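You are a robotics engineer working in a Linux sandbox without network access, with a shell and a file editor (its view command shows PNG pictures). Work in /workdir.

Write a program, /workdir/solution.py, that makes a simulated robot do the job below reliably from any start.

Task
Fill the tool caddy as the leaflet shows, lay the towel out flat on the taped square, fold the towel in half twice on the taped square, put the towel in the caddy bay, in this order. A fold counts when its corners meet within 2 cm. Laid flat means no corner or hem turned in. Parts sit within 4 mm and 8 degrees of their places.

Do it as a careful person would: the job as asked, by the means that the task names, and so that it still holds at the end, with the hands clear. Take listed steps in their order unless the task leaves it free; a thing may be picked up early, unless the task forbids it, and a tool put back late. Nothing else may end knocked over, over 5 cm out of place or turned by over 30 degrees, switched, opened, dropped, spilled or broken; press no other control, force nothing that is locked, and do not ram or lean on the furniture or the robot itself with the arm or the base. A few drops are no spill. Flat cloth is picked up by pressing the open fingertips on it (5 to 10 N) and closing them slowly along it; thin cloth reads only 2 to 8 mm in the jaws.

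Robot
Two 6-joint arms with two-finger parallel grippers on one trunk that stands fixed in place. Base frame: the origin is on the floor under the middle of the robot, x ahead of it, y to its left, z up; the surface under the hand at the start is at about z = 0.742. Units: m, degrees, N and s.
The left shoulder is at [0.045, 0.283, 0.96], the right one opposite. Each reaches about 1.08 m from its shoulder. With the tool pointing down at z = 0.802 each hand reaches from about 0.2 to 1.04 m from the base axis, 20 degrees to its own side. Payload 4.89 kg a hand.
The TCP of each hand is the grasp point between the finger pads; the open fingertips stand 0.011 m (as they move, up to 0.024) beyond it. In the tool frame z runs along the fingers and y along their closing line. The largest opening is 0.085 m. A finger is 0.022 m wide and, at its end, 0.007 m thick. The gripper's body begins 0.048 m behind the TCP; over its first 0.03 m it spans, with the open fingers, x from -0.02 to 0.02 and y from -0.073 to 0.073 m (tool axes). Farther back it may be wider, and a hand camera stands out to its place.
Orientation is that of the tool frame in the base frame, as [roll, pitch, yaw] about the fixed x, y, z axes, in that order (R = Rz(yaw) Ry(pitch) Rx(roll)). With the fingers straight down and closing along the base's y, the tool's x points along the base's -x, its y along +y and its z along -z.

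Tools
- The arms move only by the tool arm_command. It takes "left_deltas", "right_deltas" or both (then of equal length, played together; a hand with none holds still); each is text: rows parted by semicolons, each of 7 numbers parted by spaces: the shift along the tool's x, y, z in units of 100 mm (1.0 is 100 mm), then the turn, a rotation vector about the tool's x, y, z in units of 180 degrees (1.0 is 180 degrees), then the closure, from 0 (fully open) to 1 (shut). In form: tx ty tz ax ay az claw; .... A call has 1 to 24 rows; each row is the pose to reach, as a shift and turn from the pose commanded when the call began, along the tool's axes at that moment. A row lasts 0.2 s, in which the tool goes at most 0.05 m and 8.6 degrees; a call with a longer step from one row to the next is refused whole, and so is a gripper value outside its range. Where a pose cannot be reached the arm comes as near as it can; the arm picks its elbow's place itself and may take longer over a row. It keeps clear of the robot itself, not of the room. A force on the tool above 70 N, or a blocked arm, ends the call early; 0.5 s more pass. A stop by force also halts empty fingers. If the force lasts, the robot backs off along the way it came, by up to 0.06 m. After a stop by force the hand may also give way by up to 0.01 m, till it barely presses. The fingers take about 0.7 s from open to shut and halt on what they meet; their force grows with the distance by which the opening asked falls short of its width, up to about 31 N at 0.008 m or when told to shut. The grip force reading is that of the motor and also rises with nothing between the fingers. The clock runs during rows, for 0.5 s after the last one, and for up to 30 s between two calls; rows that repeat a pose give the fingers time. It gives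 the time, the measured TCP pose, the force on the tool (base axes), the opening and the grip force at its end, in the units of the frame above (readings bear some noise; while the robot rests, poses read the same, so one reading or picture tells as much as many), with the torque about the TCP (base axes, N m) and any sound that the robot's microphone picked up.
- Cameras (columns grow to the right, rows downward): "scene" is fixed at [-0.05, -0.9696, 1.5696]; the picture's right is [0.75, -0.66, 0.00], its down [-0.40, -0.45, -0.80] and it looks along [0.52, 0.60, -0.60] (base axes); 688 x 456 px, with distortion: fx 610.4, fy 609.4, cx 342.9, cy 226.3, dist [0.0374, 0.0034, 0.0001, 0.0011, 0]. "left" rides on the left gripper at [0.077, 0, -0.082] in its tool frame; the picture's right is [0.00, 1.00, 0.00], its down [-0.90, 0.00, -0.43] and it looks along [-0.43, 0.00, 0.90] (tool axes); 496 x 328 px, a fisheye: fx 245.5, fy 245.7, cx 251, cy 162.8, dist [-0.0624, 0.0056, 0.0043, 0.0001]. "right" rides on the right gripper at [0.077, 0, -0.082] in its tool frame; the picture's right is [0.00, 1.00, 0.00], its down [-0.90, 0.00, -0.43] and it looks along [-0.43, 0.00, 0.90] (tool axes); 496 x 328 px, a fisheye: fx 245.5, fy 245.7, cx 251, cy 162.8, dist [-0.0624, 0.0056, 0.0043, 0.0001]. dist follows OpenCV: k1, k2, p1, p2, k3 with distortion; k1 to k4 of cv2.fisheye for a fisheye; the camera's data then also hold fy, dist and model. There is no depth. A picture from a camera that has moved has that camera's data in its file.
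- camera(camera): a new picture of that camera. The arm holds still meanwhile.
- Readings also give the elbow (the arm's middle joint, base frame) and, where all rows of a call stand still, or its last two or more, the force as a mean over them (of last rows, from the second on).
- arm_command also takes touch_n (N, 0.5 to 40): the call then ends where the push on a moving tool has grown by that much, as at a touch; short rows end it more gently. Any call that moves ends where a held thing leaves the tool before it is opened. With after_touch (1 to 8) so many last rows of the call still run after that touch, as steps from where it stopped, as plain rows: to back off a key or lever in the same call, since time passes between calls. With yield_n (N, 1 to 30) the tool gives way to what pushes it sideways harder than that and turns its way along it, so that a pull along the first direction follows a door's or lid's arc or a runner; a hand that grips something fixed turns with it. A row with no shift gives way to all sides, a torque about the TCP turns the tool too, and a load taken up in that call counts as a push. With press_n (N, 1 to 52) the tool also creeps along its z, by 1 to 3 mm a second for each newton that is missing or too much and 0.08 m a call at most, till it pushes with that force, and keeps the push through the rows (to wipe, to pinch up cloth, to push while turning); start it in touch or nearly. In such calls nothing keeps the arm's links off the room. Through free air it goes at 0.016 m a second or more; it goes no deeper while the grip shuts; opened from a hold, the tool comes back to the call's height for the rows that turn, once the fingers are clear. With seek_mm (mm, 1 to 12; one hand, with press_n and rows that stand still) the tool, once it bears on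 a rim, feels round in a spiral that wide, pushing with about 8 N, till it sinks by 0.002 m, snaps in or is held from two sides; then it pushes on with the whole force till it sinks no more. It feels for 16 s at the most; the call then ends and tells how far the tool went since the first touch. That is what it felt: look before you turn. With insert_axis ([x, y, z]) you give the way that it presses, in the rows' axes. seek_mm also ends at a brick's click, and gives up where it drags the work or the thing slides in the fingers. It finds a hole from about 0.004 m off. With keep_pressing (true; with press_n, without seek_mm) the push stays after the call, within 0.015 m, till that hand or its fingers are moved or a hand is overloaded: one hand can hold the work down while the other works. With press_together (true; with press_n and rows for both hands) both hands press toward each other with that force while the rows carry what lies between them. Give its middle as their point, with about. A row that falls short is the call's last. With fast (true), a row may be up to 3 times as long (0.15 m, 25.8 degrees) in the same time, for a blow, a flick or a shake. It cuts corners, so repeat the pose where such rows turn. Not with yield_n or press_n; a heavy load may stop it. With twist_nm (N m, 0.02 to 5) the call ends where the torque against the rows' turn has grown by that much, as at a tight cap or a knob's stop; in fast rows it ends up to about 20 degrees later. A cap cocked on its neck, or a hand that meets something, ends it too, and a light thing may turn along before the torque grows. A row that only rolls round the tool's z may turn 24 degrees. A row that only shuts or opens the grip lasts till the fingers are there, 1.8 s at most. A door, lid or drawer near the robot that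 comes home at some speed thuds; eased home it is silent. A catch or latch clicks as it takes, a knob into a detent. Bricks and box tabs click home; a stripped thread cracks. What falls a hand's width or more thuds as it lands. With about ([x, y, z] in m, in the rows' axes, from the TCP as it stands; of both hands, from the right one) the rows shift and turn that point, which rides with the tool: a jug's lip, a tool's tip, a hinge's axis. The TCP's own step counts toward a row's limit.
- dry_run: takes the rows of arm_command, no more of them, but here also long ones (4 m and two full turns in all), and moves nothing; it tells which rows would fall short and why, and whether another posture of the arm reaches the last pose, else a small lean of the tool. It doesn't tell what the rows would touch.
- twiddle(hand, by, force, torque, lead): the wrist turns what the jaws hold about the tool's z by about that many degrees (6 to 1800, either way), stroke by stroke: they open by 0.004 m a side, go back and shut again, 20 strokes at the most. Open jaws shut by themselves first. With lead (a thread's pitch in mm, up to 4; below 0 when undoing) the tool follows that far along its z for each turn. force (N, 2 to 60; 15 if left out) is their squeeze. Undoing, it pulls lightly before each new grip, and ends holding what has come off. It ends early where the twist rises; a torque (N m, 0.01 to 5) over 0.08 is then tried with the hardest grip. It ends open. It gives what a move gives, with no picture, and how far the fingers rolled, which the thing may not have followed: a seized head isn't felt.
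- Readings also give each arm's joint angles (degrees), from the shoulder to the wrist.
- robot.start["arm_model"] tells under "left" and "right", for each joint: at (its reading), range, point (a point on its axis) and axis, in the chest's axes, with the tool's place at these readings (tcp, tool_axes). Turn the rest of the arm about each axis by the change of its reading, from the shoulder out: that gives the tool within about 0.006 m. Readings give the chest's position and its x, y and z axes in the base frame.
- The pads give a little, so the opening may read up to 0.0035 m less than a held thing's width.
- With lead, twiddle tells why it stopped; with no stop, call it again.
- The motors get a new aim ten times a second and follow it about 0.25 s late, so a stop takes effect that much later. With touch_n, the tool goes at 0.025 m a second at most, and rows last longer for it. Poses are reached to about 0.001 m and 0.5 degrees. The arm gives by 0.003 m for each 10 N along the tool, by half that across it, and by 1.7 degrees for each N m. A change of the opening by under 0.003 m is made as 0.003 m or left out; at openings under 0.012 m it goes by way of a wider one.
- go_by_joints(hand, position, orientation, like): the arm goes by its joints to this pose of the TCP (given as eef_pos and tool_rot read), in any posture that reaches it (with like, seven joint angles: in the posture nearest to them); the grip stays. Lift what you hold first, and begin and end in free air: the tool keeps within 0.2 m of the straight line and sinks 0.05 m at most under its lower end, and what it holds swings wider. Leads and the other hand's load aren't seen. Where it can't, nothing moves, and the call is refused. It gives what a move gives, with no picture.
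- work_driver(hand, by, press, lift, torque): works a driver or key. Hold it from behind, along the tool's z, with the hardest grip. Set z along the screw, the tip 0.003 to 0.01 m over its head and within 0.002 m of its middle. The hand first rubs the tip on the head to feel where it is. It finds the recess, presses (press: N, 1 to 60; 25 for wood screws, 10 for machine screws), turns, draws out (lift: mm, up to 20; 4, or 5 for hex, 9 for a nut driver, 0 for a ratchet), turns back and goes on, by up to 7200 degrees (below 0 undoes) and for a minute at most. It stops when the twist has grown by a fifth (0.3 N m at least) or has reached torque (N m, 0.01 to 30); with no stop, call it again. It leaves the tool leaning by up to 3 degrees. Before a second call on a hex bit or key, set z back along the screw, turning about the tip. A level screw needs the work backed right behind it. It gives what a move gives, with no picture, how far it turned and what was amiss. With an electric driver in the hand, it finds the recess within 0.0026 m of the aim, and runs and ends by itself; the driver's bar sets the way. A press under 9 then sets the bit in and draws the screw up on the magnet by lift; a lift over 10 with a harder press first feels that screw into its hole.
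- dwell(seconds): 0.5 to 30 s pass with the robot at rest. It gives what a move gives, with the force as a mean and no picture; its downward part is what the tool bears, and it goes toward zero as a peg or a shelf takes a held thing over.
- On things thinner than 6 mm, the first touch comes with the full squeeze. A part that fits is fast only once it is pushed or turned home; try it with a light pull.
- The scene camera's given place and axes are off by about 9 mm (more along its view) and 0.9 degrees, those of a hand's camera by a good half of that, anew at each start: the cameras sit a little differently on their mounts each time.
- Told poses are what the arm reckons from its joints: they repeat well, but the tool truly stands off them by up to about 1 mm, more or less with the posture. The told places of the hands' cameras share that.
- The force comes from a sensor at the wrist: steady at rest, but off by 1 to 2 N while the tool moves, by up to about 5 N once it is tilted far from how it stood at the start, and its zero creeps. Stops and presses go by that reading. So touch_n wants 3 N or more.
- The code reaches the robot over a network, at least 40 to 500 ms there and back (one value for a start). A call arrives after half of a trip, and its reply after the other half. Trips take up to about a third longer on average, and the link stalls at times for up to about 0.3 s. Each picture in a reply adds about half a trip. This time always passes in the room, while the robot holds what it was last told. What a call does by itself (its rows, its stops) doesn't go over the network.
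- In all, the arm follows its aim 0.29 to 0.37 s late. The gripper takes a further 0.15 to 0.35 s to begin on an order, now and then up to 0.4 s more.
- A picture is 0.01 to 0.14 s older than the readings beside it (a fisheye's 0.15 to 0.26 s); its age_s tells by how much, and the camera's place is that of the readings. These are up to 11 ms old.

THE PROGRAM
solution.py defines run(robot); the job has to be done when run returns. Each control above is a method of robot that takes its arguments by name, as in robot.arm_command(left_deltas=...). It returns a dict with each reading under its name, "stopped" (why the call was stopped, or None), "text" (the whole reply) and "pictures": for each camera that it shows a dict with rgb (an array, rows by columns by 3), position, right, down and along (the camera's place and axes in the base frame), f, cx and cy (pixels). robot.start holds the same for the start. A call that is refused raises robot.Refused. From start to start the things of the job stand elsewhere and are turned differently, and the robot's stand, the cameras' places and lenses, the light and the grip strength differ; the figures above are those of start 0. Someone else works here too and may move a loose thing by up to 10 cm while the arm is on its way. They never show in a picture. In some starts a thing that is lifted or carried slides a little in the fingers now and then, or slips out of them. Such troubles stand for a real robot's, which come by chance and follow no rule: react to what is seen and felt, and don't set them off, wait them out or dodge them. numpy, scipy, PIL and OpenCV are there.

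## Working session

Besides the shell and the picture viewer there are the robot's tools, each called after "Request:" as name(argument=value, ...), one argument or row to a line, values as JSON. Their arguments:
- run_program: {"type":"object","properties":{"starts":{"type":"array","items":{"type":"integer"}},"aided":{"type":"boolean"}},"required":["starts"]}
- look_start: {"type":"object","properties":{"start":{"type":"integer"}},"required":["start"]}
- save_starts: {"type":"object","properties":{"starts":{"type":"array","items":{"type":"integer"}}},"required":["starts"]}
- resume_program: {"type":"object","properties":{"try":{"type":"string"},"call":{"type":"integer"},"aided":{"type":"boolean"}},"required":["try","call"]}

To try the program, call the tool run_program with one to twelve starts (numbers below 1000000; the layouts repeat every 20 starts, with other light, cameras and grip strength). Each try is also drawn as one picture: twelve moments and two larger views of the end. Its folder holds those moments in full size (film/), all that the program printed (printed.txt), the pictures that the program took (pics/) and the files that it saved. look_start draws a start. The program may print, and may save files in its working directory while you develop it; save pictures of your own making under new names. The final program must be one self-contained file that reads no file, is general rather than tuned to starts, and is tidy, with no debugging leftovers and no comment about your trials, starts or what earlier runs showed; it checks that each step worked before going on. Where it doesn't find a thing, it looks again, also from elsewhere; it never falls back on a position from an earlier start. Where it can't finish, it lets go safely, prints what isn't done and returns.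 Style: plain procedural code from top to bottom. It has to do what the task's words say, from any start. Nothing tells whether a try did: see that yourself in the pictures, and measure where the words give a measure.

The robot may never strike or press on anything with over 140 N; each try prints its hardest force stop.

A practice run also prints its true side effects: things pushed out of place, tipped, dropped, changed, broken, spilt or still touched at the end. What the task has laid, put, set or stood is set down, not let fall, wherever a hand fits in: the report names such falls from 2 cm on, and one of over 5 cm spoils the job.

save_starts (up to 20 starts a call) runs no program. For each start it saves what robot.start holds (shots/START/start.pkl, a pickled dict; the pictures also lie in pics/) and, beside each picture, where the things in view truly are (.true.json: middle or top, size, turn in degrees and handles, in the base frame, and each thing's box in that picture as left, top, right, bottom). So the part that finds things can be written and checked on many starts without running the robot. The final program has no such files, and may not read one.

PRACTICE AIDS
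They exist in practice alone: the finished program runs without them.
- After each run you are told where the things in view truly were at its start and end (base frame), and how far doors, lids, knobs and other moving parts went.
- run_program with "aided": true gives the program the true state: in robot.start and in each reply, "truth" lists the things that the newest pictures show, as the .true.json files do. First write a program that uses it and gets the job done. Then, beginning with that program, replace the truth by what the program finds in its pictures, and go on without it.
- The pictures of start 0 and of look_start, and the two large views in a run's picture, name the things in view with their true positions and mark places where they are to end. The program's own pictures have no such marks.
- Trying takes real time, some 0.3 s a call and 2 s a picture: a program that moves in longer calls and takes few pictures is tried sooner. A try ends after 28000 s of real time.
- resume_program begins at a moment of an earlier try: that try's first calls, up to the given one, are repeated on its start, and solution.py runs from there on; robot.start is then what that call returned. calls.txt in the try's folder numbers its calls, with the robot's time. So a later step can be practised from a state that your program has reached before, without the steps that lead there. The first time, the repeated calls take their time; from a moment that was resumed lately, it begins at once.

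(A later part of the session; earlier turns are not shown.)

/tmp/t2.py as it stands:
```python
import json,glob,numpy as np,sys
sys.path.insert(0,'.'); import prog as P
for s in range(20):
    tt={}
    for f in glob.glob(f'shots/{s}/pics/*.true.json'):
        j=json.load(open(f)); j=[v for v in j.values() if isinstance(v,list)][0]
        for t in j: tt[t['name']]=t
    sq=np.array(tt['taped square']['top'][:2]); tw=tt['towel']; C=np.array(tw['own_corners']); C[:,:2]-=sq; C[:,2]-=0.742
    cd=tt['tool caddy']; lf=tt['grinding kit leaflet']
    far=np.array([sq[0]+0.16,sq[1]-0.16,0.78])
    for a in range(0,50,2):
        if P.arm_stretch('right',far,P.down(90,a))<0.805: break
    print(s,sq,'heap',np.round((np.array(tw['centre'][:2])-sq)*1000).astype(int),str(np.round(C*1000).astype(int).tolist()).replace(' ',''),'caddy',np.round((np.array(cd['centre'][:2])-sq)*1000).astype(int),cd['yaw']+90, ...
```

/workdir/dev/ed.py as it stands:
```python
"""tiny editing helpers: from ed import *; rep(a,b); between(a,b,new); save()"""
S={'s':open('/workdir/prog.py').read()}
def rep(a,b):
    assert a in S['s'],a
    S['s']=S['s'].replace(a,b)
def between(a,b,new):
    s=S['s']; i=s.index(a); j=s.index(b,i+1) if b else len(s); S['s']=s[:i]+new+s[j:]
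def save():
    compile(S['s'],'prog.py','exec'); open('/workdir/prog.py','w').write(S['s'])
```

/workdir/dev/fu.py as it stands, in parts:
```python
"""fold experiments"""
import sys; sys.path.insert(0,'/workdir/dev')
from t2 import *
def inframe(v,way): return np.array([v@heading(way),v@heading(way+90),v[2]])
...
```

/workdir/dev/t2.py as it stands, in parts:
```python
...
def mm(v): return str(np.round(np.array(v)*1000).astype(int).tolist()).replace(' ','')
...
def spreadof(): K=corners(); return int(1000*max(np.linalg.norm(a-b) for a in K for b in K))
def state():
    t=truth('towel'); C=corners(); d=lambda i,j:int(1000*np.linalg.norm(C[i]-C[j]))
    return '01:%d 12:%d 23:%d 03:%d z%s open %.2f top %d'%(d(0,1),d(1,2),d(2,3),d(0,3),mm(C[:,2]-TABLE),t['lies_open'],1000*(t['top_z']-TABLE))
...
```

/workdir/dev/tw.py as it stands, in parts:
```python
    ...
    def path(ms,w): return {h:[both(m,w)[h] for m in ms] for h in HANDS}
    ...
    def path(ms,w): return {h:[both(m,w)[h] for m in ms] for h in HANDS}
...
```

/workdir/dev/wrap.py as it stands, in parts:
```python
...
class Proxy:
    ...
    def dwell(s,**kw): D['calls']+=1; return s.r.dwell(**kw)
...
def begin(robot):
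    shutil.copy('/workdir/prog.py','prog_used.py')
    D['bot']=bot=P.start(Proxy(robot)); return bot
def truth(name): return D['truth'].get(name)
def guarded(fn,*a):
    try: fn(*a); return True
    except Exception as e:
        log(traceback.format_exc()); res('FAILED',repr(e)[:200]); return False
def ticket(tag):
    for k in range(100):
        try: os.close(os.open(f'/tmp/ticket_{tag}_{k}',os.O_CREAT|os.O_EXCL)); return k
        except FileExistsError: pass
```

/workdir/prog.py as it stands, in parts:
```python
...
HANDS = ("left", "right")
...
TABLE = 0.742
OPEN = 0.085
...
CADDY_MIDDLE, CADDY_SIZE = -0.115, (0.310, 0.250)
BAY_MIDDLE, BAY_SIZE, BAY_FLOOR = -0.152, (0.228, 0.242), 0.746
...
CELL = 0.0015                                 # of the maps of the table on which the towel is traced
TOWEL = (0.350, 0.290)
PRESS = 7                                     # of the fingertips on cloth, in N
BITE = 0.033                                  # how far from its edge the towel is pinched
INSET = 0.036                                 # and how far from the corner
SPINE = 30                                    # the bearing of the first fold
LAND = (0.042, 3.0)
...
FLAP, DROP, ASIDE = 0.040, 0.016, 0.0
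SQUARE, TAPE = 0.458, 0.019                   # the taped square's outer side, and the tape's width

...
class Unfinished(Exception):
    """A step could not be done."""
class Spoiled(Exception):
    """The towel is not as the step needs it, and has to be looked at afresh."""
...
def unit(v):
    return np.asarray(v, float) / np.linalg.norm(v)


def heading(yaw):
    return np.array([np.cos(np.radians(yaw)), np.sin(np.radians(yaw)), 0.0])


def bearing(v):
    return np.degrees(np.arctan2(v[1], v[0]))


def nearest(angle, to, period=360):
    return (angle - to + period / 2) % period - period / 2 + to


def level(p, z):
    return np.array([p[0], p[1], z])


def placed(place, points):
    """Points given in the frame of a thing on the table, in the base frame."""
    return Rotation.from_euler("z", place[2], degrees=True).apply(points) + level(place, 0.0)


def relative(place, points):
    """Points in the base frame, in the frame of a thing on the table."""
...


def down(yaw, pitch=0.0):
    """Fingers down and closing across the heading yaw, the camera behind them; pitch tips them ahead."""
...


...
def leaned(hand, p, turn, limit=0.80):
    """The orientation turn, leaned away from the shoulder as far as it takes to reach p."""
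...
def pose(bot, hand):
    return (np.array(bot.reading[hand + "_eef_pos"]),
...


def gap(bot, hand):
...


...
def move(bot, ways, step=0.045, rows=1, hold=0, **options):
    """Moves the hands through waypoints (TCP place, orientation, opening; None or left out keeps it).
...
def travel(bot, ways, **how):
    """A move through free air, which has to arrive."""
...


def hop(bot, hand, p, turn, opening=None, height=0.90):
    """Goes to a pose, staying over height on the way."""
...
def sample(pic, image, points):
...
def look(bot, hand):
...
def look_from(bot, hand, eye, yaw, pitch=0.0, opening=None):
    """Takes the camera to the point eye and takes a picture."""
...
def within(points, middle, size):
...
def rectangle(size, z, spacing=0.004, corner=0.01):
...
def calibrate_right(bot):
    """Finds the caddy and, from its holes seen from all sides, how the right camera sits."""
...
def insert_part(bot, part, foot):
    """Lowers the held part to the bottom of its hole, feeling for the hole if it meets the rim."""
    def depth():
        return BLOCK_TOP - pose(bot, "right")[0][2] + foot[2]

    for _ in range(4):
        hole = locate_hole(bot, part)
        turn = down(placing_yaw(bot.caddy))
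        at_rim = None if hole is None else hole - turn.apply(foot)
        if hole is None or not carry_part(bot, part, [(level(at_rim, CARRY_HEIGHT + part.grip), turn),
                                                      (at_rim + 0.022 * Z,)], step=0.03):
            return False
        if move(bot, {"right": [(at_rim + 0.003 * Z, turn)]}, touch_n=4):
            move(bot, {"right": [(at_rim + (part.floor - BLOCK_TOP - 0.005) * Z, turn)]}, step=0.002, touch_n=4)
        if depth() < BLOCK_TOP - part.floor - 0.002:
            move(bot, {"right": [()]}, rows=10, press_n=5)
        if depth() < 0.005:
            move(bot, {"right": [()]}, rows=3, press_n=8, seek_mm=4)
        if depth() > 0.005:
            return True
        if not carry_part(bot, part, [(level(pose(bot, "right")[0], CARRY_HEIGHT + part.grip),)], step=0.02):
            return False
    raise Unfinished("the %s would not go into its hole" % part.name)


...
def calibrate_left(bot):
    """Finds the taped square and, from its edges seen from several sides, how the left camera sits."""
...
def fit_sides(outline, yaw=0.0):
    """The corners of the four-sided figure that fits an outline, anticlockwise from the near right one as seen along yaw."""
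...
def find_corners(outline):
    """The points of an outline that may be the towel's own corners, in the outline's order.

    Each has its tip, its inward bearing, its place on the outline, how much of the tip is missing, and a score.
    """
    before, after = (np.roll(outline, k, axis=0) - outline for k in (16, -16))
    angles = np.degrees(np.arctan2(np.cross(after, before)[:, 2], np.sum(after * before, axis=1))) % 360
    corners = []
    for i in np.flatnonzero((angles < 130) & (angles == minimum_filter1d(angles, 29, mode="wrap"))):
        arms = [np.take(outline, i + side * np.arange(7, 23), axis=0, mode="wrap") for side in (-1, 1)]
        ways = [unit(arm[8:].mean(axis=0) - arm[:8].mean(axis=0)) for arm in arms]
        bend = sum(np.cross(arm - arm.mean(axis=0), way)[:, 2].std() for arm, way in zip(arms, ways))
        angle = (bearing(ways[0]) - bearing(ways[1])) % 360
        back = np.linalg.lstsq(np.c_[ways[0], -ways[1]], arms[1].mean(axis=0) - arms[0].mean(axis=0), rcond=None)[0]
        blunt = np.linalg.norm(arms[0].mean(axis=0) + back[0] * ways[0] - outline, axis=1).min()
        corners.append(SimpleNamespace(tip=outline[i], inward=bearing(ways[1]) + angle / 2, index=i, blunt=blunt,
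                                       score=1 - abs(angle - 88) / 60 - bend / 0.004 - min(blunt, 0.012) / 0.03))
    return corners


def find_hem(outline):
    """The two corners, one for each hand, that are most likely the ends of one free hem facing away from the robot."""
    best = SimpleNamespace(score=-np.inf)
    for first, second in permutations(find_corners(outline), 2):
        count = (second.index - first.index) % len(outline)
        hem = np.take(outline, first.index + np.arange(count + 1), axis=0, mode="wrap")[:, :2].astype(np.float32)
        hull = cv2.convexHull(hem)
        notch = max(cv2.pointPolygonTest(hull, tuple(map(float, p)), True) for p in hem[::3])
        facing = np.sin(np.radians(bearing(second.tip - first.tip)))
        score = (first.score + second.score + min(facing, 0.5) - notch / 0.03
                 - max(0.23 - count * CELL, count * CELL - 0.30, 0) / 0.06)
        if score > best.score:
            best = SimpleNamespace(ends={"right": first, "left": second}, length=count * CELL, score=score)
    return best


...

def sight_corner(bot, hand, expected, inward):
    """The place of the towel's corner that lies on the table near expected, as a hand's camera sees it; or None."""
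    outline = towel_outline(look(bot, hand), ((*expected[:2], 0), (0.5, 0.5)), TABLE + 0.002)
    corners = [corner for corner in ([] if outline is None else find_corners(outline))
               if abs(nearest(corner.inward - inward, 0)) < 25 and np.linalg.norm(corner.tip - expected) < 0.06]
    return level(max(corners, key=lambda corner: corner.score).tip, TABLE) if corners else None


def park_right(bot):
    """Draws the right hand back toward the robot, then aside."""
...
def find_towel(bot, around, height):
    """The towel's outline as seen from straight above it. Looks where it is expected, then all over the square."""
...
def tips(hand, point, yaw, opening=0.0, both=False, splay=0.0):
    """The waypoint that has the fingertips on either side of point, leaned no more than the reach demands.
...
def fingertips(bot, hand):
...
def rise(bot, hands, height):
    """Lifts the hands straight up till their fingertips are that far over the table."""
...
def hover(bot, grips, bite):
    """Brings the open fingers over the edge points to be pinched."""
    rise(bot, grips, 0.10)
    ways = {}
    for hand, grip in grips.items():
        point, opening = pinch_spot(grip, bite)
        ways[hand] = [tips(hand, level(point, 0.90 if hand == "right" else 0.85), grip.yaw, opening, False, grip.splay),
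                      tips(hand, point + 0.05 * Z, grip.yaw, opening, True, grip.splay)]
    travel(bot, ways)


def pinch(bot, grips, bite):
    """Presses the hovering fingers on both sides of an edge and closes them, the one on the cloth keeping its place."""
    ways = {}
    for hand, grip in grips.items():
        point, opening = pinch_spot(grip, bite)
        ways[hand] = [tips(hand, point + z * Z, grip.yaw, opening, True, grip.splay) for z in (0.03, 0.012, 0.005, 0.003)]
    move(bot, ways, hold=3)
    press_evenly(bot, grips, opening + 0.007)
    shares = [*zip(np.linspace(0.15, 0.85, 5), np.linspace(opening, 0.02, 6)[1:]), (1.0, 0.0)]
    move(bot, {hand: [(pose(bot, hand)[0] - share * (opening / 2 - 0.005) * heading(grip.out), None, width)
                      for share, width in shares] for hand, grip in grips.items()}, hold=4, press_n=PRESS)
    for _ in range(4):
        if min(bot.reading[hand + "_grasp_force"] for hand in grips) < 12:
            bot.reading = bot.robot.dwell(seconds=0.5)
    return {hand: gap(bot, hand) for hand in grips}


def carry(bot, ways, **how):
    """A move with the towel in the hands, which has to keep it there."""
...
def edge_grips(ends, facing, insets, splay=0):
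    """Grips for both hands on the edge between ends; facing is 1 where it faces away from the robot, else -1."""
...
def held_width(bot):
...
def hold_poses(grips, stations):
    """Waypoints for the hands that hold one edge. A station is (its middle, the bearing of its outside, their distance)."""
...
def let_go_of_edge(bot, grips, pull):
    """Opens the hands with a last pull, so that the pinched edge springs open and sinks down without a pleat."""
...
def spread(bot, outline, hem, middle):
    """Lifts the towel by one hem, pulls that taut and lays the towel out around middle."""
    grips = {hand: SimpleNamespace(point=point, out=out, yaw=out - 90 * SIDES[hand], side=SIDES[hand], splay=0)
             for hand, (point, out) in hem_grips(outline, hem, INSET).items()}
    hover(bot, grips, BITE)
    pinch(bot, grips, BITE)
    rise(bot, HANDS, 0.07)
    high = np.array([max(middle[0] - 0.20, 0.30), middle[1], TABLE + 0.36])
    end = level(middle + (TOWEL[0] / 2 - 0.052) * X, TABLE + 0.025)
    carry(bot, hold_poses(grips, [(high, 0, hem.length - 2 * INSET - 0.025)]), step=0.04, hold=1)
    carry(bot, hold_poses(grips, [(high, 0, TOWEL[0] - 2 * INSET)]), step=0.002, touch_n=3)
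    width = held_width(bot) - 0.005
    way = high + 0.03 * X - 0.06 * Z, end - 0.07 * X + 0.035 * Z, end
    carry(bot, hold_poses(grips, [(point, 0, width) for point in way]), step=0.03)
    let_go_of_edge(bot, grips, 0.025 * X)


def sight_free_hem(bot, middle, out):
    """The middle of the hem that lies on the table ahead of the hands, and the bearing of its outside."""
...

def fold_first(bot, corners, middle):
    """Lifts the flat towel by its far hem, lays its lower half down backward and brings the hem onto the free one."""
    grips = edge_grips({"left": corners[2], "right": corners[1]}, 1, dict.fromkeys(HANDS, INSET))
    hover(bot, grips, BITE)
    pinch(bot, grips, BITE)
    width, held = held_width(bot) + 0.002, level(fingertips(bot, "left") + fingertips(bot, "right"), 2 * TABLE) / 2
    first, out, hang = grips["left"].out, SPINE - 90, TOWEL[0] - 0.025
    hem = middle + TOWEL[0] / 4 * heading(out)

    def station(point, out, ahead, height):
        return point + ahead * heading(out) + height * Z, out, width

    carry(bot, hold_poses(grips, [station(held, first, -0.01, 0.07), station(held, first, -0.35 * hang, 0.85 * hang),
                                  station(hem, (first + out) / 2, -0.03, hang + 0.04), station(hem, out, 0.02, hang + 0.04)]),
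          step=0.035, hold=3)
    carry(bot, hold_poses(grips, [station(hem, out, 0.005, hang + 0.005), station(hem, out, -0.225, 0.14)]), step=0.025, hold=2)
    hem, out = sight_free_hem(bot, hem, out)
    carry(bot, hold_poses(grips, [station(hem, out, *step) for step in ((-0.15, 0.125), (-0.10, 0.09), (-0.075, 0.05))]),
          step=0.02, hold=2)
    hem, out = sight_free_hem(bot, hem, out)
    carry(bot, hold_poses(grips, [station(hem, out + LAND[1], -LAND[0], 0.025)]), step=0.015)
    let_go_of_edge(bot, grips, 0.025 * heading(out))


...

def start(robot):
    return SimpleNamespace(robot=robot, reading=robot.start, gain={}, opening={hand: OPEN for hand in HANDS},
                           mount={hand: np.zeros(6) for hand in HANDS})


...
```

```bash
cd /workdir
cat > /tmp/e2.py <<'E'
import sys; sys.path.insert(0,'/workdir/dev')
from ed import *
rep("(angles < 130)","(angles < 150)")
rep('''                 - max(0.23 - count * CELL, count * CELL - 0.30, 0) / 0.06)''','''                 - max(0.23 - count * CELL, count * CELL - 0.30, 0) / 0.06
                 - max(0.17 - np.linalg.norm(second.tip - first.tip), 0) / 0.02)''')
rep('''def sight_corner(''','''def lies_flat(bot, outline):
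    """Whether the towel lies on the square at its full size, lengthwise, with all four corners whole."""
    corners = fit_sides(outline)
    missing = max(np.linalg.norm(outline - corner, axis=1).min() for corner in corners)
    return (cv2.contourArea(outline[:, :2].astype(np.float32)) > np.prod(TOWEL) and missing < 0.012
            and np.linalg.norm(corners[1] - corners[0]) > np.mean(TOWEL)
            and within(relative(bot.square, corners), (0, 0), (SQUARE - TAPE,) * 2).all())


def still_there(bot, hand, outline, point):
    """Whether a hand's camera sees the towel's edge where the outline has it, around a point."""
    pic = look(bot, hand)
    outward = np.cross(np.roll(outline, -3, axis=0) - np.roll(outline, 3, axis=0), Z) / (6 * CELL)
    near = np.linalg.norm(outline - point, axis=1) < 0.06
    inside, outside = (outline[near] + side * 0.008 * outward[near] for side in (-1, 1))
    free = sample(pic, pic.free, inside) * sample(pic, pic.free, outside) > 0.5
    cloth = pic.white + pic.red
    return np.sum((sample(pic, cloth, inside) > sample(pic, cloth, outside) + 0.4)[free]) > 0.5 * free.sum()


def sight_corner(''')
rep('''    for _ in range(4):
        if min(bot.reading[hand + "_grasp_force"] for hand in grips) < 12:
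            bot.reading = bot.robot.dwell(seconds=0.5)
    return {hand: gap(bot, hand) for hand in grips}
''','''    bot.reading = bot.robot.dwell(seconds=1.0)


def take_edge(bot, outline, grips, bite):
    """Pinches the towel's edge, once the hands' cameras have shown that it has not been moved."""
    hover(bot, grips, bite)
    if not all(still_there(bot, hand, outline, grip.point) for hand, grip in grips.items()):
        raise Spoiled("the towel is not where it was seen")
    pinch(bot, grips, bite)
''')
rep('''for hand, grip in grips.items()}, hold=4, press_n=PRESS)''','''for hand, grip in grips.items()}, hold=4, press_n=PRESS)''')
rep('''                      tips(hand, point + 0.05 * Z, grip.yaw, opening, True, grip.splay)]
    travel(bot, ways)''','''                      tips(hand, point + 0.05 * Z, grip.yaw, opening, True, grip.splay)]
    travel(bot, ways, hold=2)''')
rep('''    hover(bot, grips, BITE)
    pinch(bot, grips, BITE)
    rise(bot, HANDS, 0.07)
    high =''','''    take_edge(bot, outline, grips, BITE)
    carry(bot, {hand: [(pose(bot, hand)[0] + 0.06 * Z, leaned(hand, pose(bot, hand)[0] + 0.06 * Z, pose(bot, hand)[1], 0.812))]
                for hand in HANDS}, step=0.03)
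    high =''')
between('def fold_first','def start(robot)','''def lay_flat(bot):
    """Spreads the towel until it lies flat on the square, and returns its outline."""
    middle = placed(bot.square, [0, 0.03, TABLE])
    outline = find_towel(bot, middle - [0.07, 0.09, 0], 0.35)
    for _ in range(6):
        if lies_flat(bot, outline):
            return outline
        spread(bot, outline, find_hem(outline), middle)
        outline = find_towel(bot, middle, 0.45)
    raise Unfinished("the towel could not be laid flat")


def folding_spot(bot):
    """Where the once folded towel is to lie: on the square, in easy reach and clear of the caddy."""
    x, y = bot.square[:2]
    rim = placed(bot.caddy, rectangle(CADDY_SIZE, 0.0)[0] + CADDY_MIDDLE * X)[:, 1].max()
    return np.array([np.clip(0.58, x - 0.035, x + 0.035), np.clip(rim + 0.22, y - 0.035, y + 0.05), TABLE])


def fold_first(bot, outline):
    """Lifts the flat towel by its far hem, lays its lower half down backward and brings the hem onto the free one."""
    corners = fit_sides(outline)
    grips = edge_grips({"left": corners[2], "right": corners[1]}, 1, dict.fromkeys(HANDS, INSET))
    take_edge(bot, outline, grips, BITE)
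    width, held = held_width(bot) + 0.002, level(fingertips(bot, "left") + fingertips(bot, "right"), 2 * TABLE) / 2
    first, out = grips["left"].out, SPINE - 90
    hem = folding_spot(bot) + TOWEL[0] / 4 * heading(out)

    def stations(point, out, *steps):
        return [(point + ahead * heading(out) + height * Z, out, width) for ahead, height in steps]

    carry(bot, hold_poses(grips, stations(held, first, (-0.01, 0.07), (-0.115, 0.275)) + stations(hem, (first + out) / 2, (0, 0.375))
                          + stations(hem, out, (DRAG, 0.375))), step=0.035, hold=3)
    carry(bot, hold_poses(grips, stations(hem, out, (DRAG, 0.335), (-0.045, 0.285), (-0.125, 0.245), (-0.24, 0.14))), step=0.025, hold=3)
    hem, out = sight_free_hem(bot, hem, out)
    carry(bot, hold_poses(grips, stations(hem, out, (-0.13, 0.125))), step=0.02, hold=3)
    hem, out = sight_free_hem(bot, hem, out)
    carry(bot, hold_poses(grips, stations(hem, out + LAND[1], *[(x - LAND[0], z) for x, z in ((-0.046, 0.10), (-0.028, 0.075), (-0.013, 0.05), (0, 0.025))])),
          step=0.015)
    let_go_of_edge(bot, grips, 0.025 * heading(out))


def fold_second(bot, outline):
    """Turns the near end of the once folded towel over onto its far end."""
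    corners = fit_sides(outline, SPINE)
    grips = edge_grips({"left": corners[3], "right": corners[0]}, -1, END_INSETS, SPLAY)
    take_edge(bot, outline, grips, END_BITE)
    ahead = unit(corners[1] - corners[0])
    aside = {hand: (fingertips(bot, hand) - corners[0]) @ np.cross(Z, ahead) * np.cross(Z, ahead) for hand in HANDS}

    def way(target, *steps):
        return {hand: [tips(hand, target + aside[hand] + x * ahead + z * Z, grip.yaw, splay=SPLAY) for x, z in steps]
                for hand, grip in grips.items()}

    carry(bot, way(corners[1], (-0.245, 0.035), (-0.21, 0.075), (-0.16, 0.095), (-0.11, 0.09)), step=0.025, hold=3)
    seen = sight_corner(bot, "right", corners[1], bearing(ahead) + 135)
    carry(bot, way(corners[1] if seen is None else seen, (-FLAP - 0.03, 0.068), (-FLAP - 0.016, 0.045), (-FLAP, DROP)), step=0.015)
    sweep(bot, ahead)
    rise(bot, HANDS, 0.07)


def sweep(bot, ahead):
    if LOOSEN:
        move(bot, {hand: [(None, None, 0.015)] for hand in HANDS}, hold=2)
    move(bot, {hand: [(pose(bot, hand)[0] + x * ahead, None, opening) for x, opening in ((0.03, 0.06), (0.05, 0.06))] for hand in HANDS}, step=0.01)


def stow(bot, outline):
    """Lifts the folded towel by its four hems and lays it into the bay."""
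    corners = fit_sides(outline, SPINE)
    first = bearing(corners[2] - corners[1]) - 90
    grips = {"left": SimpleNamespace(point=corners[1] + STACK_INSET * heading(first + 90), out=first, side=0, splay=0, yaw=first - 90)}
    take_edge(bot, outline, grips, STACK_BITE)
    tip, length = fingertips(bot, "left"), TOWEL[1] / 2
    hang, out = length - STACK_BITE, nearest(bot.caddy[2], first - 30, 90)
    bay = placed(bot.caddy, [BAY_MIDDLE, 0, BAY_FLOOR]) - (TOWEL[0] / 4 - STACK_INSET) * heading(out + 90)
    foot = bay - (length / 2 + 0.005) * heading(out)
    carry(bot, hold_poses(grips, [(tip + 0.05 * Z - 0.01 * heading(first), first, 0),
                                  (tip + hang * (Z - 0.6 * heading(first)), first, 0),
                                  (tip + (hang + 0.07) * Z - 0.6 * hang * heading(first), first, 0),
                                  (foot + (hang + 0.07) * Z, out, 0)]), step=0.025, hold=3)
    end = bay + (length / 2 - STACK_BITE - 0.005) * heading(out) + 0.025 * Z
    carry(bot, hold_poses(grips, [(foot + (hang + 0.01) * Z, out, 0),
                                  (foot + hang * (0.55 * heading(out) + 0.75 * Z), out, 0), (end, out, 0)]), step=0.015)
    let_go_of_edge(bot, grips, 0.02 * heading(out))


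''')
between('LAND = ','SQUARE, TAPE =','''LAND, DRAG = (0.044, 0.0), 0.07
END_INSETS, END_BITE, SPLAY = {"left": 0.042, "right": 0.046}, 0.032, 14
FLAP, DROP, LOOSEN = 0.042, 0.016, True
STACK_INSET, STACK_BITE = 0.06, 0.055
''')
save()
E
python3 /tmp/e2.py
cat > dev/job2.py <<'E'
import sys; sys.path.insert(0,'/workdir/dev')
from fu import *
NOTE=[]
def spies():
    orig=P.sight_corner
    def spy(bot,hand,exp,inw):
        p=orig(bot,hand,exp,inw); NOTE.append('-' if p is None else mm(min(corners()-p,key=np.linalg.norm)[:2])); D['K']=corners(); return p
    P.sight_corner=spy
    op=P.pinch
    def spyp(bot,G,b): op(bot,G,b); NOTE.append('g'+mm(np.array([gap(bot,h) for h in G])*10))
    P.pinch=spyp
    lf=P.lies_flat
    def spyl(bot,o):
        v=lf(bot,o)
        if truth('towel')['lies_open']>0.45: res('lay',v,state(),*notes())
        return v
    P.lies_flat=spyl
    sw=P.sweep
    def spys(bot,a): NOTE.append('lean%d'%np.degrees(np.arcsin(pose(bot,'right')[1].apply(Z)@a))); sw(bot,a)
    P.sweep=spys
def notes(): v=list(NOTE); NOTE.clear(); return v
def stack(tag,way,*more):
    K=corners(); res('  %-5s'%tag,*[mm(inframe(K[i]-level(K[1],TABLE),way)) for i in (2,3,0)],'S',spreadof(),*more,*notes())
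def prepare(bot):
    hop(bot,'left',np.array([0.45,0.45,1.05]),down(0)); calibrate_right(bot)
    hop(bot,'right',np.array([0.40,-0.40,1.05]),down(45)); calibrate_left(bot)
def first(bot,o):
    fold_first(bot,o); c=folding_spot(bot)
    o=seen(bot,'once',c,0.35); K=corners(); res('  ONCE',mm(inframe(K[2]-K[1],-60)),mm(inframe(K[3]-K[0],-60)),'slid',mm((K-D['K'])[[1,0]]@heading(-60)),'at',mm(inframe((K[0]+K[1])/2-c,-60)[:2]-[0.0875,0]),*notes())
    return o if max(np.linalg.norm(K[1]-K[2]),np.linalg.norm(K[0]-K[3]))<0.03 else None
def second(bot,o):
    fold_second(bot,o); o=seen(bot,'twice',folding_spot(bot)+0.07*heading(30),0.3); stack('TWICE',30,'slid',mm((corners()-D['K'])[1]@heading(30)))
    return o if spreadof()<35 else None
def third(bot,o):
    stow(bot,o); park_right(bot); bay=placed(bot.caddy,[BAY_MIDDLE,0,TABLE]); D['tag']='bay'; look_from(bot,'left',bay+0.3*Z,0,-12,OPEN)
    stack('BAY',nearest(bot.caddy[2],0,90),'centre',mm(relative(bot.caddy,np.array(truth('towel')['centre']))[:2]-[BAY_MIDDLE,0]))
def whole(bot):
    spies(); prepare(bot); o=lay_flat(bot)
    for step in (first,second,third):
        if o is not None: o=step(bot,o)
E
cat > solution.py <<'E'
import sys; sys.path.insert(0,'/workdir/dev')
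from job2 import *
def job(bot):
    k=ticket('r'); P.LOOSEN=k%2==0; P.END_BITE=(0.031,0.034)[k//2%2]; P.STACK_INSET,P.STACK_BITE=((0.06,0.055),(0.05,0.05),(0.075,0.06))[k%3]
    res(k,'loosen',P.LOOSEN,P.END_BITE,'stack',P.STACK_INSET,P.STACK_BITE); whole(bot)
def run(robot):
    guarded(job,begin(robot))
E
python3 -c "import solution"
```

```text
(no output)
```

Request:
run_program(
  starts=[260,261,262,263,264,266,267,270,272,273,275,277],
  aided=true,
)

```text
start 260: the program ran to its end; ended at 262 s after 123 calls; force stops 0; side effects: none; picture: runs/042_start260/film.png
truly, at the start (base frame, m): tool caddy middle [0.571, -0.225, 0.756], turned -93.0 degrees; agate mortar middle [0.483, -0.424, 0.761], turned -94.0 degrees; brass sieve middle [0.556, -0.428, 0.76], turned -94.0 degrees; agate pestle middle [0.613, -0.432, 0.783], turned -94.0 degrees; powder brush middle [0.664, -0.436, 0.797], turned -94.0 degrees; micro spatula middle [0.715, -0.439, 0.802], turned -94.0 degrees; towel middle [0.616, 0.095, 0.76], its own corners [[0.59, 0.02, 0.743], [0.549, 0.111, 0.743], [0.603, 0.226, 0.743], [0.725, 0.074, 0.743]], 30% lying open; taped square top [0.65, 0.16, 0.742], turned -90.0 degrees; caddy bay top [0.534, -0.223, 0.746], turned -93.0 degrees; white drying tray middle [0.595, -0.431, 0.754], turned -94.0 degrees; grinding kit leaflet middle [0.891, -0.361, 0.875], turned -95.0 degrees
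truly, at the end (base frame, m): tool caddy middle [0.571, -0.225, 0.756], turned -93.0 degrees; agate mortar middle [0.483, -0.424, 0.761], turned -94.0 degrees; brass sieve middle [0.556, -0.428, 0.76], turned -94.0 degrees; agate pestle middle [0.613, -0.432, 0.783], turned -94.0 degrees; powder brush middle [0.664, -0.436, 0.797], turned -94.0 degrees; micro spatula middle [0.715, -0.439, 0.802], turned -94.0 degrees; towel middle [0.672, 0.152, 0.746], its own corners [[0.744, 0.111, 0.773], [0.777, 0.11, 0.743], [0.772, 0.106, 0.744], [0.77, 0.123, 0.755]], 26% lying open; taped square top [0.65, 0.16, 0.742], turned -90.0 degrees; caddy bay top [0.534, -0.223, 0.746], turned -93.0 degrees; white drying tray middle [0.595, -0.431, 0.754], turned -94.0 degrees

start 261: the program ran to its end; ended at 158 s after 81 calls; force stops 0; side effects: none; picture: runs/042_start261/film.png
truly, at the start (base frame, m): tool caddy middle [0.624, -0.077, 0.756], turned -93.0 degrees; agate mortar middle [0.478, -0.285, 0.761], turned -90.0 degrees; brass sieve middle [0.551, -0.286, 0.76], turned -90.0 degrees; agate pestle middle [0.609, -0.286, 0.783], turned -90.0 degrees; powder brush middle [0.66, -0.286, 0.797], turned -90.0 degrees; micro spatula middle [0.711, -0.286, 0.802], turned -90.0 degrees; towel middle [0.535, 0.241, 0.759], its own corners [[0.491, 0.153, 0.743], [0.51, 0.292, 0.751], [0.501, 0.405, 0.743], [0.678, 0.206, 0.743]], 36% lying open; taped square top [0.65, 0.31, 0.742], turned -90.0 degrees; caddy bay top [0.588, -0.075, 0.746], turned -93.0 degrees; white drying tray middle [0.591, -0.286, 0.754], turned -90.0 degrees; grinding kit leaflet middle [0.919, -0.189, 0.875], turned -88.0 degrees
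truly, at the end (base frame, m): tool caddy middle [0.624, -0.077, 0.756], turned -93.0 degrees; agate mortar middle [0.478, -0.285, 0.761], turned -90.0 degrees; brass sieve middle [0.551, -0.286, 0.76], turned -90.0 degrees; agate pestle middle [0.609, -0.286, 0.783], turned -90.0 degrees; powder brush middle [0.66, -0.286, 0.797], turned -90.0 degrees; micro spatula middle [0.711, -0.286, 0.802], turned -90.0 degrees; towel middle [0.594, 0.256, 0.745], its own corners [[0.51, 0.114, 0.743], [0.762, 0.261, 0.743], [0.749, 0.258, 0.745], [0.496, 0.122, 0.745]], 49% lying open; taped square top [0.65, 0.31, 0.742], turned -90.0 degrees; caddy bay top [0.588, -0.075, 0.746], turned -93.0 degrees

start 262: the program ran to its end; ended at 217 s after 100 calls; force stops 0; side effects: none; picture: runs/042_start262/film.png
truly, at the start (base frame, m): tool caddy middle [0.447, -0.068, 0.756], turned -161.0 degrees; agate mortar middle [0.327, -0.325, 0.761], turned -90.0 degrees; brass sieve middle [0.4, -0.325, 0.76], turned -90.0 degrees; agate pestle middle [0.458, -0.325, 0.783], turned -90.0 degrees; powder brush middle [0.509, -0.325, 0.797], turned -90.0 degrees; micro spatula middle [0.56, -0.325, 0.802], turned -90.0 degrees; towel middle [0.4, 0.183, 0.759], its own corners [[0.331, 0.112, 0.743], [0.33, 0.197, 0.762], [0.423, 0.341, 0.743], [0.489, 0.111, 0.764]], 33% lying open; taped square top [0.5, 0.26, 0.742], turned -90.0 degrees; caddy bay top [0.435, -0.034, 0.746], turned -161.0 degrees; grinding kit leaflet middle [0.755, -0.2, 0.875], turned -98.0 degrees; white drying tray middle [0.44, -0.325, 0.754], turned -90.0 degrees
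truly, at the end (base frame, m): tool caddy middle [0.447, -0.068, 0.756], turned -161.0 degrees; agate mortar middle [0.327, -0.325, 0.761], turned -90.0 degrees; brass sieve middle [0.4, -0.325, 0.76], turned -90.0 degrees; agate pestle middle [0.458, -0.325, 0.783], turned -90.0 degrees; powder brush middle [0.509, -0.325, 0.797], turned -90.0 degrees; micro spatula middle [0.56, -0.325, 0.802], turned -90.0 degrees; towel middle [0.597, 0.343, 0.749], its own corners [[0.683, 0.322, 0.751], [0.678, 0.307, 0.743], [0.695, 0.29, 0.754], [0.707, 0.331, 0.752]], 27% lying open; taped square top [0.5, 0.26, 0.742], turned -90.0 degrees; caddy bay top [0.435, -0.034, 0.746], turned -161.0 degrees; white drying tray middle [0.44, -0.325, 0.754], turned -90.0 degrees; grinding kit leaflet middle [0.755, -0.2, 0.875], turned -98.0 degrees

start 263: the program ran to its end; ended at 250 s after 113 calls; force stops 0; side effects: none; picture: runs/042_start263/film.png
truly, at the start (base frame, m): tool caddy middle [0.522, -0.098, 0.756], turned 178.0 degrees; agate mortar middle [0.377, -0.325, 0.761], turned -90.0 degrees; brass sieve middle [0.45, -0.325, 0.76], turned -90.0 degrees; agate pestle middle [0.508, -0.325, 0.783], turned -90.0 degrees; powder brush middle [0.559, -0.325, 0.797], turned -90.0 degrees; micro spatula middle [0.61, -0.325, 0.802], turned -90.0 degrees; towel middle [0.438, 0.155, 0.758], its own corners [[0.396, 0.101, 0.743], [0.373, 0.196, 0.757], [0.438, 0.306, 0.743], [0.537, 0.076, 0.743]], 32% lying open; taped square top [0.55, 0.26, 0.742], turned -90.0 degrees; caddy bay top [0.524, -0.062, 0.746], turned 178.0 degrees; grinding kit leaflet middle [0.825, -0.132, 0.875], turned -96.0 degrees; white drying tray middle [0.49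, -0.325, 0.754], turned -90.0 degrees
truly, at the end (base frame, m): tool caddy middle [0.522, -0.098, 0.756], turned 178.0 degrees; agate mortar middle [0.377, -0.325, 0.761], turned -90.0 degrees; brass sieve middle [0.45, -0.325, 0.76], turned -90.0 degrees; agate pestle middle [0.508, -0.325, 0.783], turned -90.0 degrees; powder brush middle [0.559, -0.325, 0.797], turned -90.0 degrees; micro spatula middle [0.61, -0.325, 0.802], turned -90.0 degrees; towel middle [0.517, -0.049, 0.756], its own corners [[0.566, -0.128, 0.771], [0.594, -0.122, 0.747], [0.573, -0.147, 0.747], [0.592, -0.125, 0.762]], 24% lying open; taped square top [0.55, 0.26, 0.742], turned -90.0 degrees; caddy bay top [0.524, -0.062, 0.746], turned 178.0 degrees; grinding kit leaflet middle [0.825, -0.132, 0.875], turned -96.0 degrees; white drying tray middle [0.49, -0.325, 0.754], turned -90.0 degrees

start 264: the program ran to its end; ended at 158 s after 96 calls; force stops 0; side effects: none; picture: runs/042_start264/film.png
truly, at the start (base frame, m): tool caddy middle [0.491, -0.206, 0.756], turned -103.0 degrees; agate mortar middle [0.377, -0.425, 0.761], turned -90.0 degrees; brass sieve middle [0.45, -0.425, 0.76], turned -90.0 degrees; agate pestle middle [0.508, -0.425, 0.783], turned -90.0 degrees; powder brush middle [0.559, -0.425, 0.797], turned -90.0 degrees; micro spatula middle [0.61, -0.425, 0.802], turned -90.0 degrees; towel middle [0.442, 0.036, 0.759], its own corners [[0.397, -0.03, 0.743], [0.421, 0.098, 0.753], [0.436, 0.19, 0.743], [0.553, -0.023, 0.743]], 32% lying open; taped square top [0.55, 0.16, 0.742], turned -90.0 degrees; caddy bay top [0.455, -0.198, 0.746], turned -103.0 degrees; grinding kit leaflet middle [0.807, -0.232, 0.875],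 turned -91.0 degrees; white drying tray middle [0.49, -0.425, 0.754], turned -90.0 degrees
truly, at the end (base frame, m): tool caddy middle [0.491, -0.206, 0.756], turned -103.0 degrees; agate mortar middle [0.377, -0.425, 0.761], turned -90.0 degrees; brass sieve middle [0.45, -0.425, 0.76], turned -90.0 degrees; agate pestle middle [0.508, -0.425, 0.783], turned -90.0 degrees; powder brush middle [0.559, -0.425, 0.797], turned -90.0 degrees; micro spatula middle [0.61, -0.425, 0.802], turned -90.0 degrees; towel middle [0.634, 0.183, 0.748], its own corners [[0.575, 0.13, 0.759], [0.74, 0.156, 0.743], [0.744, 0.131, 0.743], [0.741, 0.148, 0.759]], 28% lying open; taped square top [0.55, 0.16, 0.742], turned -90.0 degrees; caddy bay top [0.455, -0.198, 0.746], turned -103.0 degrees; white drying tray middle [0.49, -0.425, 0.754], turned -90.0 degrees

start 266: the program ran to its end; ended at 184 s after 102 calls; force stops 0; side effects: none; picture: runs/042_start266/film.png
truly, at the start (base frame, m): tool caddy middle [0.627, -0.119, 0.756], turned -92.0 degrees; agate mortar middle [0.485, -0.328, 0.761], turned -91.0 degrees; brass sieve middle [0.558, -0.329, 0.76], turned -91.0 degrees; agate pestle middle [0.616, -0.329, 0.783], turned -91.0 degrees; powder brush middle [0.667, -0.33, 0.797], turned -91.0 degrees; micro spatula middle [0.718, -0.33, 0.802], turned -91.0 degrees; towel middle [0.572, 0.261, 0.759], its own corners [[0.525, 0.195, 0.743], [0.511, 0.3, 0.743], [0.59, 0.402, 0.743], [0.658, 0.211, 0.743]], 32% lying open; taped square top [0.65, 0.26, 0.742], turned -90.0 degrees; caddy bay top [0.591, -0.117, 0.746], turned -92.0 degrees; white drying tray middle [0.598, -0.329, 0.754], turned -91.0 degrees; grinding kit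 leaflet middle [0.914, -0.254, 0.875], turned -93.0 degrees
truly, at the end (base frame, m): tool caddy middle [0.627, -0.119, 0.756], turned -92.0 degrees; agate mortar middle [0.485, -0.328, 0.761], turned -91.0 degrees; brass sieve middle [0.558, -0.329, 0.76], turned -91.0 degrees; agate pestle middle [0.616, -0.329, 0.783], turned -91.0 degrees; powder brush middle [0.667, -0.33, 0.797], turned -91.0 degrees; micro spatula middle [0.718, -0.33, 0.802], turned -91.0 degrees; towel middle [0.605, 0.212, 0.745], its own corners [[0.516, 0.072, 0.743], [0.774, 0.213, 0.743], [0.764, 0.217, 0.745], [0.509, 0.073, 0.744]], 49% lying open; taped square top [0.65, 0.26, 0.742], turned -90.0 degrees; caddy bay top [0.591, -0.117, 0.746], turned -92.0 degrees

start 267: the program ran to its end; ended at 297 s after 161 calls; force stops 0; side effects: none; picture: runs/042_start267/film.png
truly, at the start (base frame, m): tool caddy middle [0.609, -0.26, 0.756], turned -100.0 degrees; agate mortar middle [0.486, -0.478, 0.761], turned -88.0 degrees; brass sieve middle [0.559, -0.476, 0.76], turned -88.0 degrees; agate pestle middle [0.617, -0.473, 0.783], turned -88.0 degrees; powder brush middle [0.668, -0.471, 0.797], turned -88.0 degrees; micro spatula middle [0.719, -0.469, 0.802], turned -88.0 degrees; towel middle [0.59, 0.035, 0.759], its own corners [[0.546, -0.03, 0.743], [0.525, 0.072, 0.756], [0.586, 0.193, 0.744], [0.682, -0.026, 0.743]], 32% lying open; taped square top [0.65, 0.11, 0.742], turned -90.0 degrees; caddy bay top [0.573, -0.254, 0.746], turned -100.0 degrees; white drying tray middle [0.599, -0.474, 0.754], turned -88.0 degrees; grinding kit leaflet middle [0.918, -0.372, 0.875], turned -95.0 degrees
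truly, at the end (base frame, m): tool caddy middle [0.609, -0.26, 0.756], turned -100.0 degrees; agate mortar middle [0.486, -0.478, 0.761], turned -88.0 degrees; brass sieve middle [0.559, -0.476, 0.76], turned -88.0 degrees; agate pestle middle [0.617, -0.473, 0.783], turned -88.0 degrees; powder brush middle [0.668, -0.471, 0.797], turned -88.0 degrees; micro spatula middle [0.719, -0.469, 0.802], turned -88.0 degrees; towel middle [0.694, 0.144, 0.749], its own corners [[0.778, 0.113, 0.776], [0.799, 0.11, 0.747], [0.793, 0.096, 0.744], [0.776, 0.13, 0.767]], 26% lying open; taped square top [0.65, 0.11, 0.742], turned -90.0 degrees; caddy bay top [0.573, -0.254, 0.746], turned -100.0 degrees; white drying tray middle [0.599, -0.474, 0.754], turned -88.0 degrees

start 270: the program ran to its end; ended at 177 s after 103 calls; force stops 0; side effects: none; picture: runs/042_start270/film.png
truly, at the start (base frame, m): tool caddy middle [0.629, -0.278, 0.756], turned -94.0 degrees; agate mortar middle [0.527, -0.475, 0.761], turned -90.0 degrees; brass sieve middle [0.6, -0.475, 0.76], turned -90.0 degrees; agate pestle middle [0.658, -0.475, 0.783], turned -90.0 degrees; powder brush middle [0.709, -0.475, 0.797], turned -90.0 degrees; micro spatula middle [0.76, -0.475, 0.802], turned -90.0 degrees; towel middle [0.677, 0.071, 0.758], its own corners [[0.62, 0.022, 0.743], [0.6, 0.107, 0.754], [0.714, 0.229, 0.743], [0.776, -0.017, 0.743]], 36% lying open; taped square top [0.7, 0.11, 0.742], turned -90.0 degrees; caddy bay top [0.593, -0.275, 0.746], turned -94.0 degrees; white drying tray middle [0.64, -0.475, 0.754], turned -90.0 degrees
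truly, at the end (base frame, m): tool caddy middle [0.629, -0.278, 0.756], turned -94.0 degrees; agate mortar middle [0.527, -0.475, 0.761], turned -90.0 degrees; brass sieve middle [0.6, -0.475, 0.76], turned -90.0 degrees; agate pestle middle [0.658, -0.475, 0.783], turned -90.0 degrees; powder brush middle [0.709, -0.475, 0.797], turned -90.0 degrees; micro spatula middle [0.76, -0.475, 0.802], turned -90.0 degrees; towel middle [0.713, 0.098, 0.749], its own corners [[0.634, 0.064, 0.745], [0.824, 0.06, 0.743], [0.812, 0.062, 0.745], [0.806, 0.055, 0.765]], 27% lying open; taped square top [0.7, 0.11, 0.742], turned -90.0 degrees; caddy bay top [0.593, -0.275, 0.746], turned -94.0 degrees; white drying tray middle [0.64, -0.475, 0.754], turned -90.0 degrees

start 272: the program ran to its end; ended at 232 s after 118 calls; force stops 0; side effects: none; picture: runs/042_start272/film.png
truly, at the start (base frame, m): tool caddy middle [0.461, -0.128, 0.756], turned -94.0 degrees; agate mortar middle [0.338, -0.327, 0.761], turned -89.0 degrees; brass sieve middle [0.411, -0.326, 0.76], turned -89.0 degrees; agate pestle middle [0.469, -0.325, 0.783], turned -89.0 degrees; powder brush middle [0.52, -0.324, 0.797], turned -89.0 degrees; micro spatula middle [0.571, -0.323, 0.802], turned -89.0 degrees; towel middle [0.404, 0.161, 0.759], its own corners [[0.346, 0.117, 0.743], [0.35, 0.208, 0.75], [0.454, 0.306, 0.744], [0.504, 0.074, 0.743]], 33% lying open; taped square top [0.5, 0.26, 0.742], turned -90.0 degrees; caddy bay top [0.424, -0.126, 0.746], turned -94.0 degrees; grinding kit leaflet middle [0.765, -0.224, 0.875], turned -93.0 degrees; white drying tray middle [0.451, -0.325, 0.754], turned -89.0 degrees
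truly, at the end (base frame, m): tool caddy middle [0.461, -0.128, 0.756], turned -94.0 degrees; agate mortar middle [0.338, -0.327, 0.761], turned -89.0 degrees; brass sieve middle [0.411, -0.326, 0.76], turned -89.0 degrees; agate pestle middle [0.469, -0.325, 0.783], turned -89.0 degrees; powder brush middle [0.52, -0.324, 0.797], turned -89.0 degrees; micro spatula middle [0.571, -0.323, 0.802], turned -89.0 degrees; towel middle [0.399, -0.143, 0.757], its own corners [[0.47, -0.177, 0.768], [0.472, -0.162, 0.747], [0.491, -0.197, 0.752], [0.493, -0.181, 0.758]], 24% lying open; taped square top [0.5, 0.26, 0.742], turned -90.0 degrees; caddy bay top [0.424, -0.126, 0.746], turned -94.0 degrees; white drying tray middle [0.451, -0.325, 0.754], turned -89.0 degrees; grinding kit leaflet middle [0.765, -0.224, 0.875], turned -93.0 degrees

start 273: the program ran to its end; ended at 229 s after 113 calls; force stops 0; side effects: none; picture: runs/042_start273/film.png
truly, at the start (base frame, m): tool caddy middle [0.474, -0.273, 0.756], turned -83.0 degrees; agate mortar middle [0.377, -0.475, 0.761], turned -90.0 degrees; brass sieve middle [0.45, -0.475, 0.76], turned -90.0 degrees; agate pestle middle [0.508, -0.475, 0.783], turned -90.0 degrees; powder brush middle [0.559, -0.475, 0.797], turned -90.0 degrees; micro spatula middle [0.61, -0.475, 0.802], turned -90.0 degrees; towel middle [0.453, 0.022, 0.758], its own corners [[0.393, -0.031, 0.743], [0.412, 0.093, 0.767], [0.476, 0.177, 0.743], [0.557, -0.067, 0.743]], 34% lying open; taped square top [0.55, 0.11, 0.742], turned -90.0 degrees; caddy bay top [0.438, -0.277, 0.746], turned -83.0 degrees; grinding kit leaflet middle [0.802, -0.348, 0.875], turned -94.0 degrees; white drying tray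 middle [0.49, -0.475, 0.754], turned -90.0 degrees
truly, at the end (base frame, m): tool caddy middle [0.474, -0.273, 0.756], turned -83.0 degrees; agate mortar middle [0.377, -0.475, 0.761], turned -90.0 degrees; brass sieve middle [0.45, -0.475, 0.76], turned -90.0 degrees; agate pestle middle [0.508, -0.475, 0.783], turned -90.0 degrees; powder brush middle [0.559, -0.475, 0.797], turned -90.0 degrees; micro spatula middle [0.61, -0.475, 0.802], turned -90.0 degrees; towel middle [0.436, -0.287, 0.757], its own corners [[0.494, -0.34, 0.778], [0.504, -0.325, 0.757], [0.526, -0.345, 0.749], [0.52, -0.349, 0.767]], 21% lying open; taped square top [0.55, 0.11, 0.742], turned -90.0 degrees; caddy bay top [0.438, -0.277, 0.746], turned -83.0 degrees; white drying tray middle [0.49, -0.475, 0.754], turned -90.0 degrees; grinding kit leaflet middle [0.802, -0.348, 0.875], turned -94.0 degrees

start 275: the program ran to its end; ended at 200 s after 113 calls; force stops 0; side effects: none; picture: runs/042_start275/film.png
truly, at the start (base frame, m): tool caddy middle [0.485, -0.073, 0.756], turned -90.0 degrees; agate mortar middle [0.38, -0.28, 0.761], turned -85.0 degrees; brass sieve middle [0.452, -0.273, 0.76], turned -85.0 degrees; agate pestle middle [0.51, -0.268, 0.783], turned -85.0 degrees; powder brush middle [0.561, -0.263, 0.797], turned -85.0 degrees; micro spatula middle [0.612, -0.259, 0.802], turned -85.0 degrees; towel middle [0.524, 0.289, 0.759], its own corners [[0.472, 0.219, 0.743], [0.515, 0.357, 0.744], [0.541, 0.442, 0.743], [0.606, 0.214, 0.743]], 30% lying open; taped square top [0.55, 0.31, 0.742], turned -90.0 degrees; caddy bay top [0.448, -0.073, 0.746], turned -90.0 degrees; white drying tray middle [0.492, -0.269, 0.754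], turned -85.0 degrees; grinding kit leaflet middle [0.797, -0.072, 0.875], turned -83.0 degrees
truly, at the end (base frame, m): tool caddy middle [0.485, -0.073, 0.756], turned -90.0 degrees; agate mortar middle [0.38, -0.28, 0.761], turned -85.0 degrees; brass sieve middle [0.452, -0.273, 0.76], turned -85.0 degrees; agate pestle middle [0.51, -0.268, 0.783], turned -85.0 degrees; powder brush middle [0.561, -0.263, 0.797], turned -85.0 degrees; micro spatula middle [0.612, -0.259, 0.802], turned -85.0 degrees; towel middle [0.444, -0.066, 0.755], its own corners [[0.514, -0.14, 0.759], [0.498, -0.125, 0.747], [0.528, -0.139, 0.747], [0.528, -0.135, 0.753]], 24% lying open; taped square top [0.55, 0.31, 0.742], turned -90.0 degrees; caddy bay top [0.448, -0.073, 0.746], turned -90.0 degrees; white drying tray middle [0.492, -0.269, 0.754], turned -85.0 degrees; grinding kit leaflet middle [0.797, -0.072, 0.875], turned -83.0 degrees

start 277: the program ran to its end; ended at 140 s after 77 calls; force stops 0; side effects: none; picture: runs/042_start277/film.png
truly, at the start (base frame, m): tool caddy middle [0.656, -0.13, 0.756], turned -86.0 degrees; agate mortar middle [0.527, -0.325, 0.761], turned -90.0 degrees; brass sieve middle [0.6, -0.325, 0.76], turned -90.0 degrees; agate pestle middle [0.658, -0.325, 0.783], turned -90.0 degrees; powder brush middle [0.709, -0.325, 0.797], turned -90.0 degrees; micro spatula middle [0.76, -0.325, 0.802], turned -90.0 degrees; towel middle [0.584, 0.196, 0.758], its own corners [[0.53, 0.137, 0.743], [0.538, 0.246, 0.762], [0.601, 0.358, 0.743], [0.66, 0.127, 0.743]], 32% lying open; taped square top [0.7, 0.26, 0.742], turned -90.0 degrees; caddy bay top [0.62, -0.132, 0.746], turned -86.0 degrees; white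 drying tray middle [0.64, -0.325, 0.754], turned -90.0 degrees; grinding kit leaflet middle [0.998, -0.183, 0.875], turned -104.0 degrees
truly, at the end (base frame, m): tool caddy middle [0.656, -0.13, 0.756], turned -86.0 degrees; agate mortar middle [0.527, -0.325, 0.761], turned -90.0 degrees; brass sieve middle [0.6, -0.325, 0.76], turned -90.0 degrees; agate pestle middle [0.658, -0.325, 0.783], turned -90.0 degrees; powder brush middle [0.709, -0.325, 0.797], turned -90.0 degrees; micro spatula middle [0.76, -0.325, 0.802], turned -90.0 degrees; towel middle [0.644, 0.204, 0.745], its own corners [[0.56, 0.058, 0.743], [0.812, 0.207, 0.743], [0.803, 0.208, 0.745], [0.551, 0.063, 0.744]], 49% lying open; taped square top [0.7, 0.26, 0.742], turned -90.0 degrees; caddy bay top [0.62, -0.132, 0.746], turned -86.0 degrees; white drying tray middle [0.64, -0.325, 0.754], turned -90.0 degrees
```

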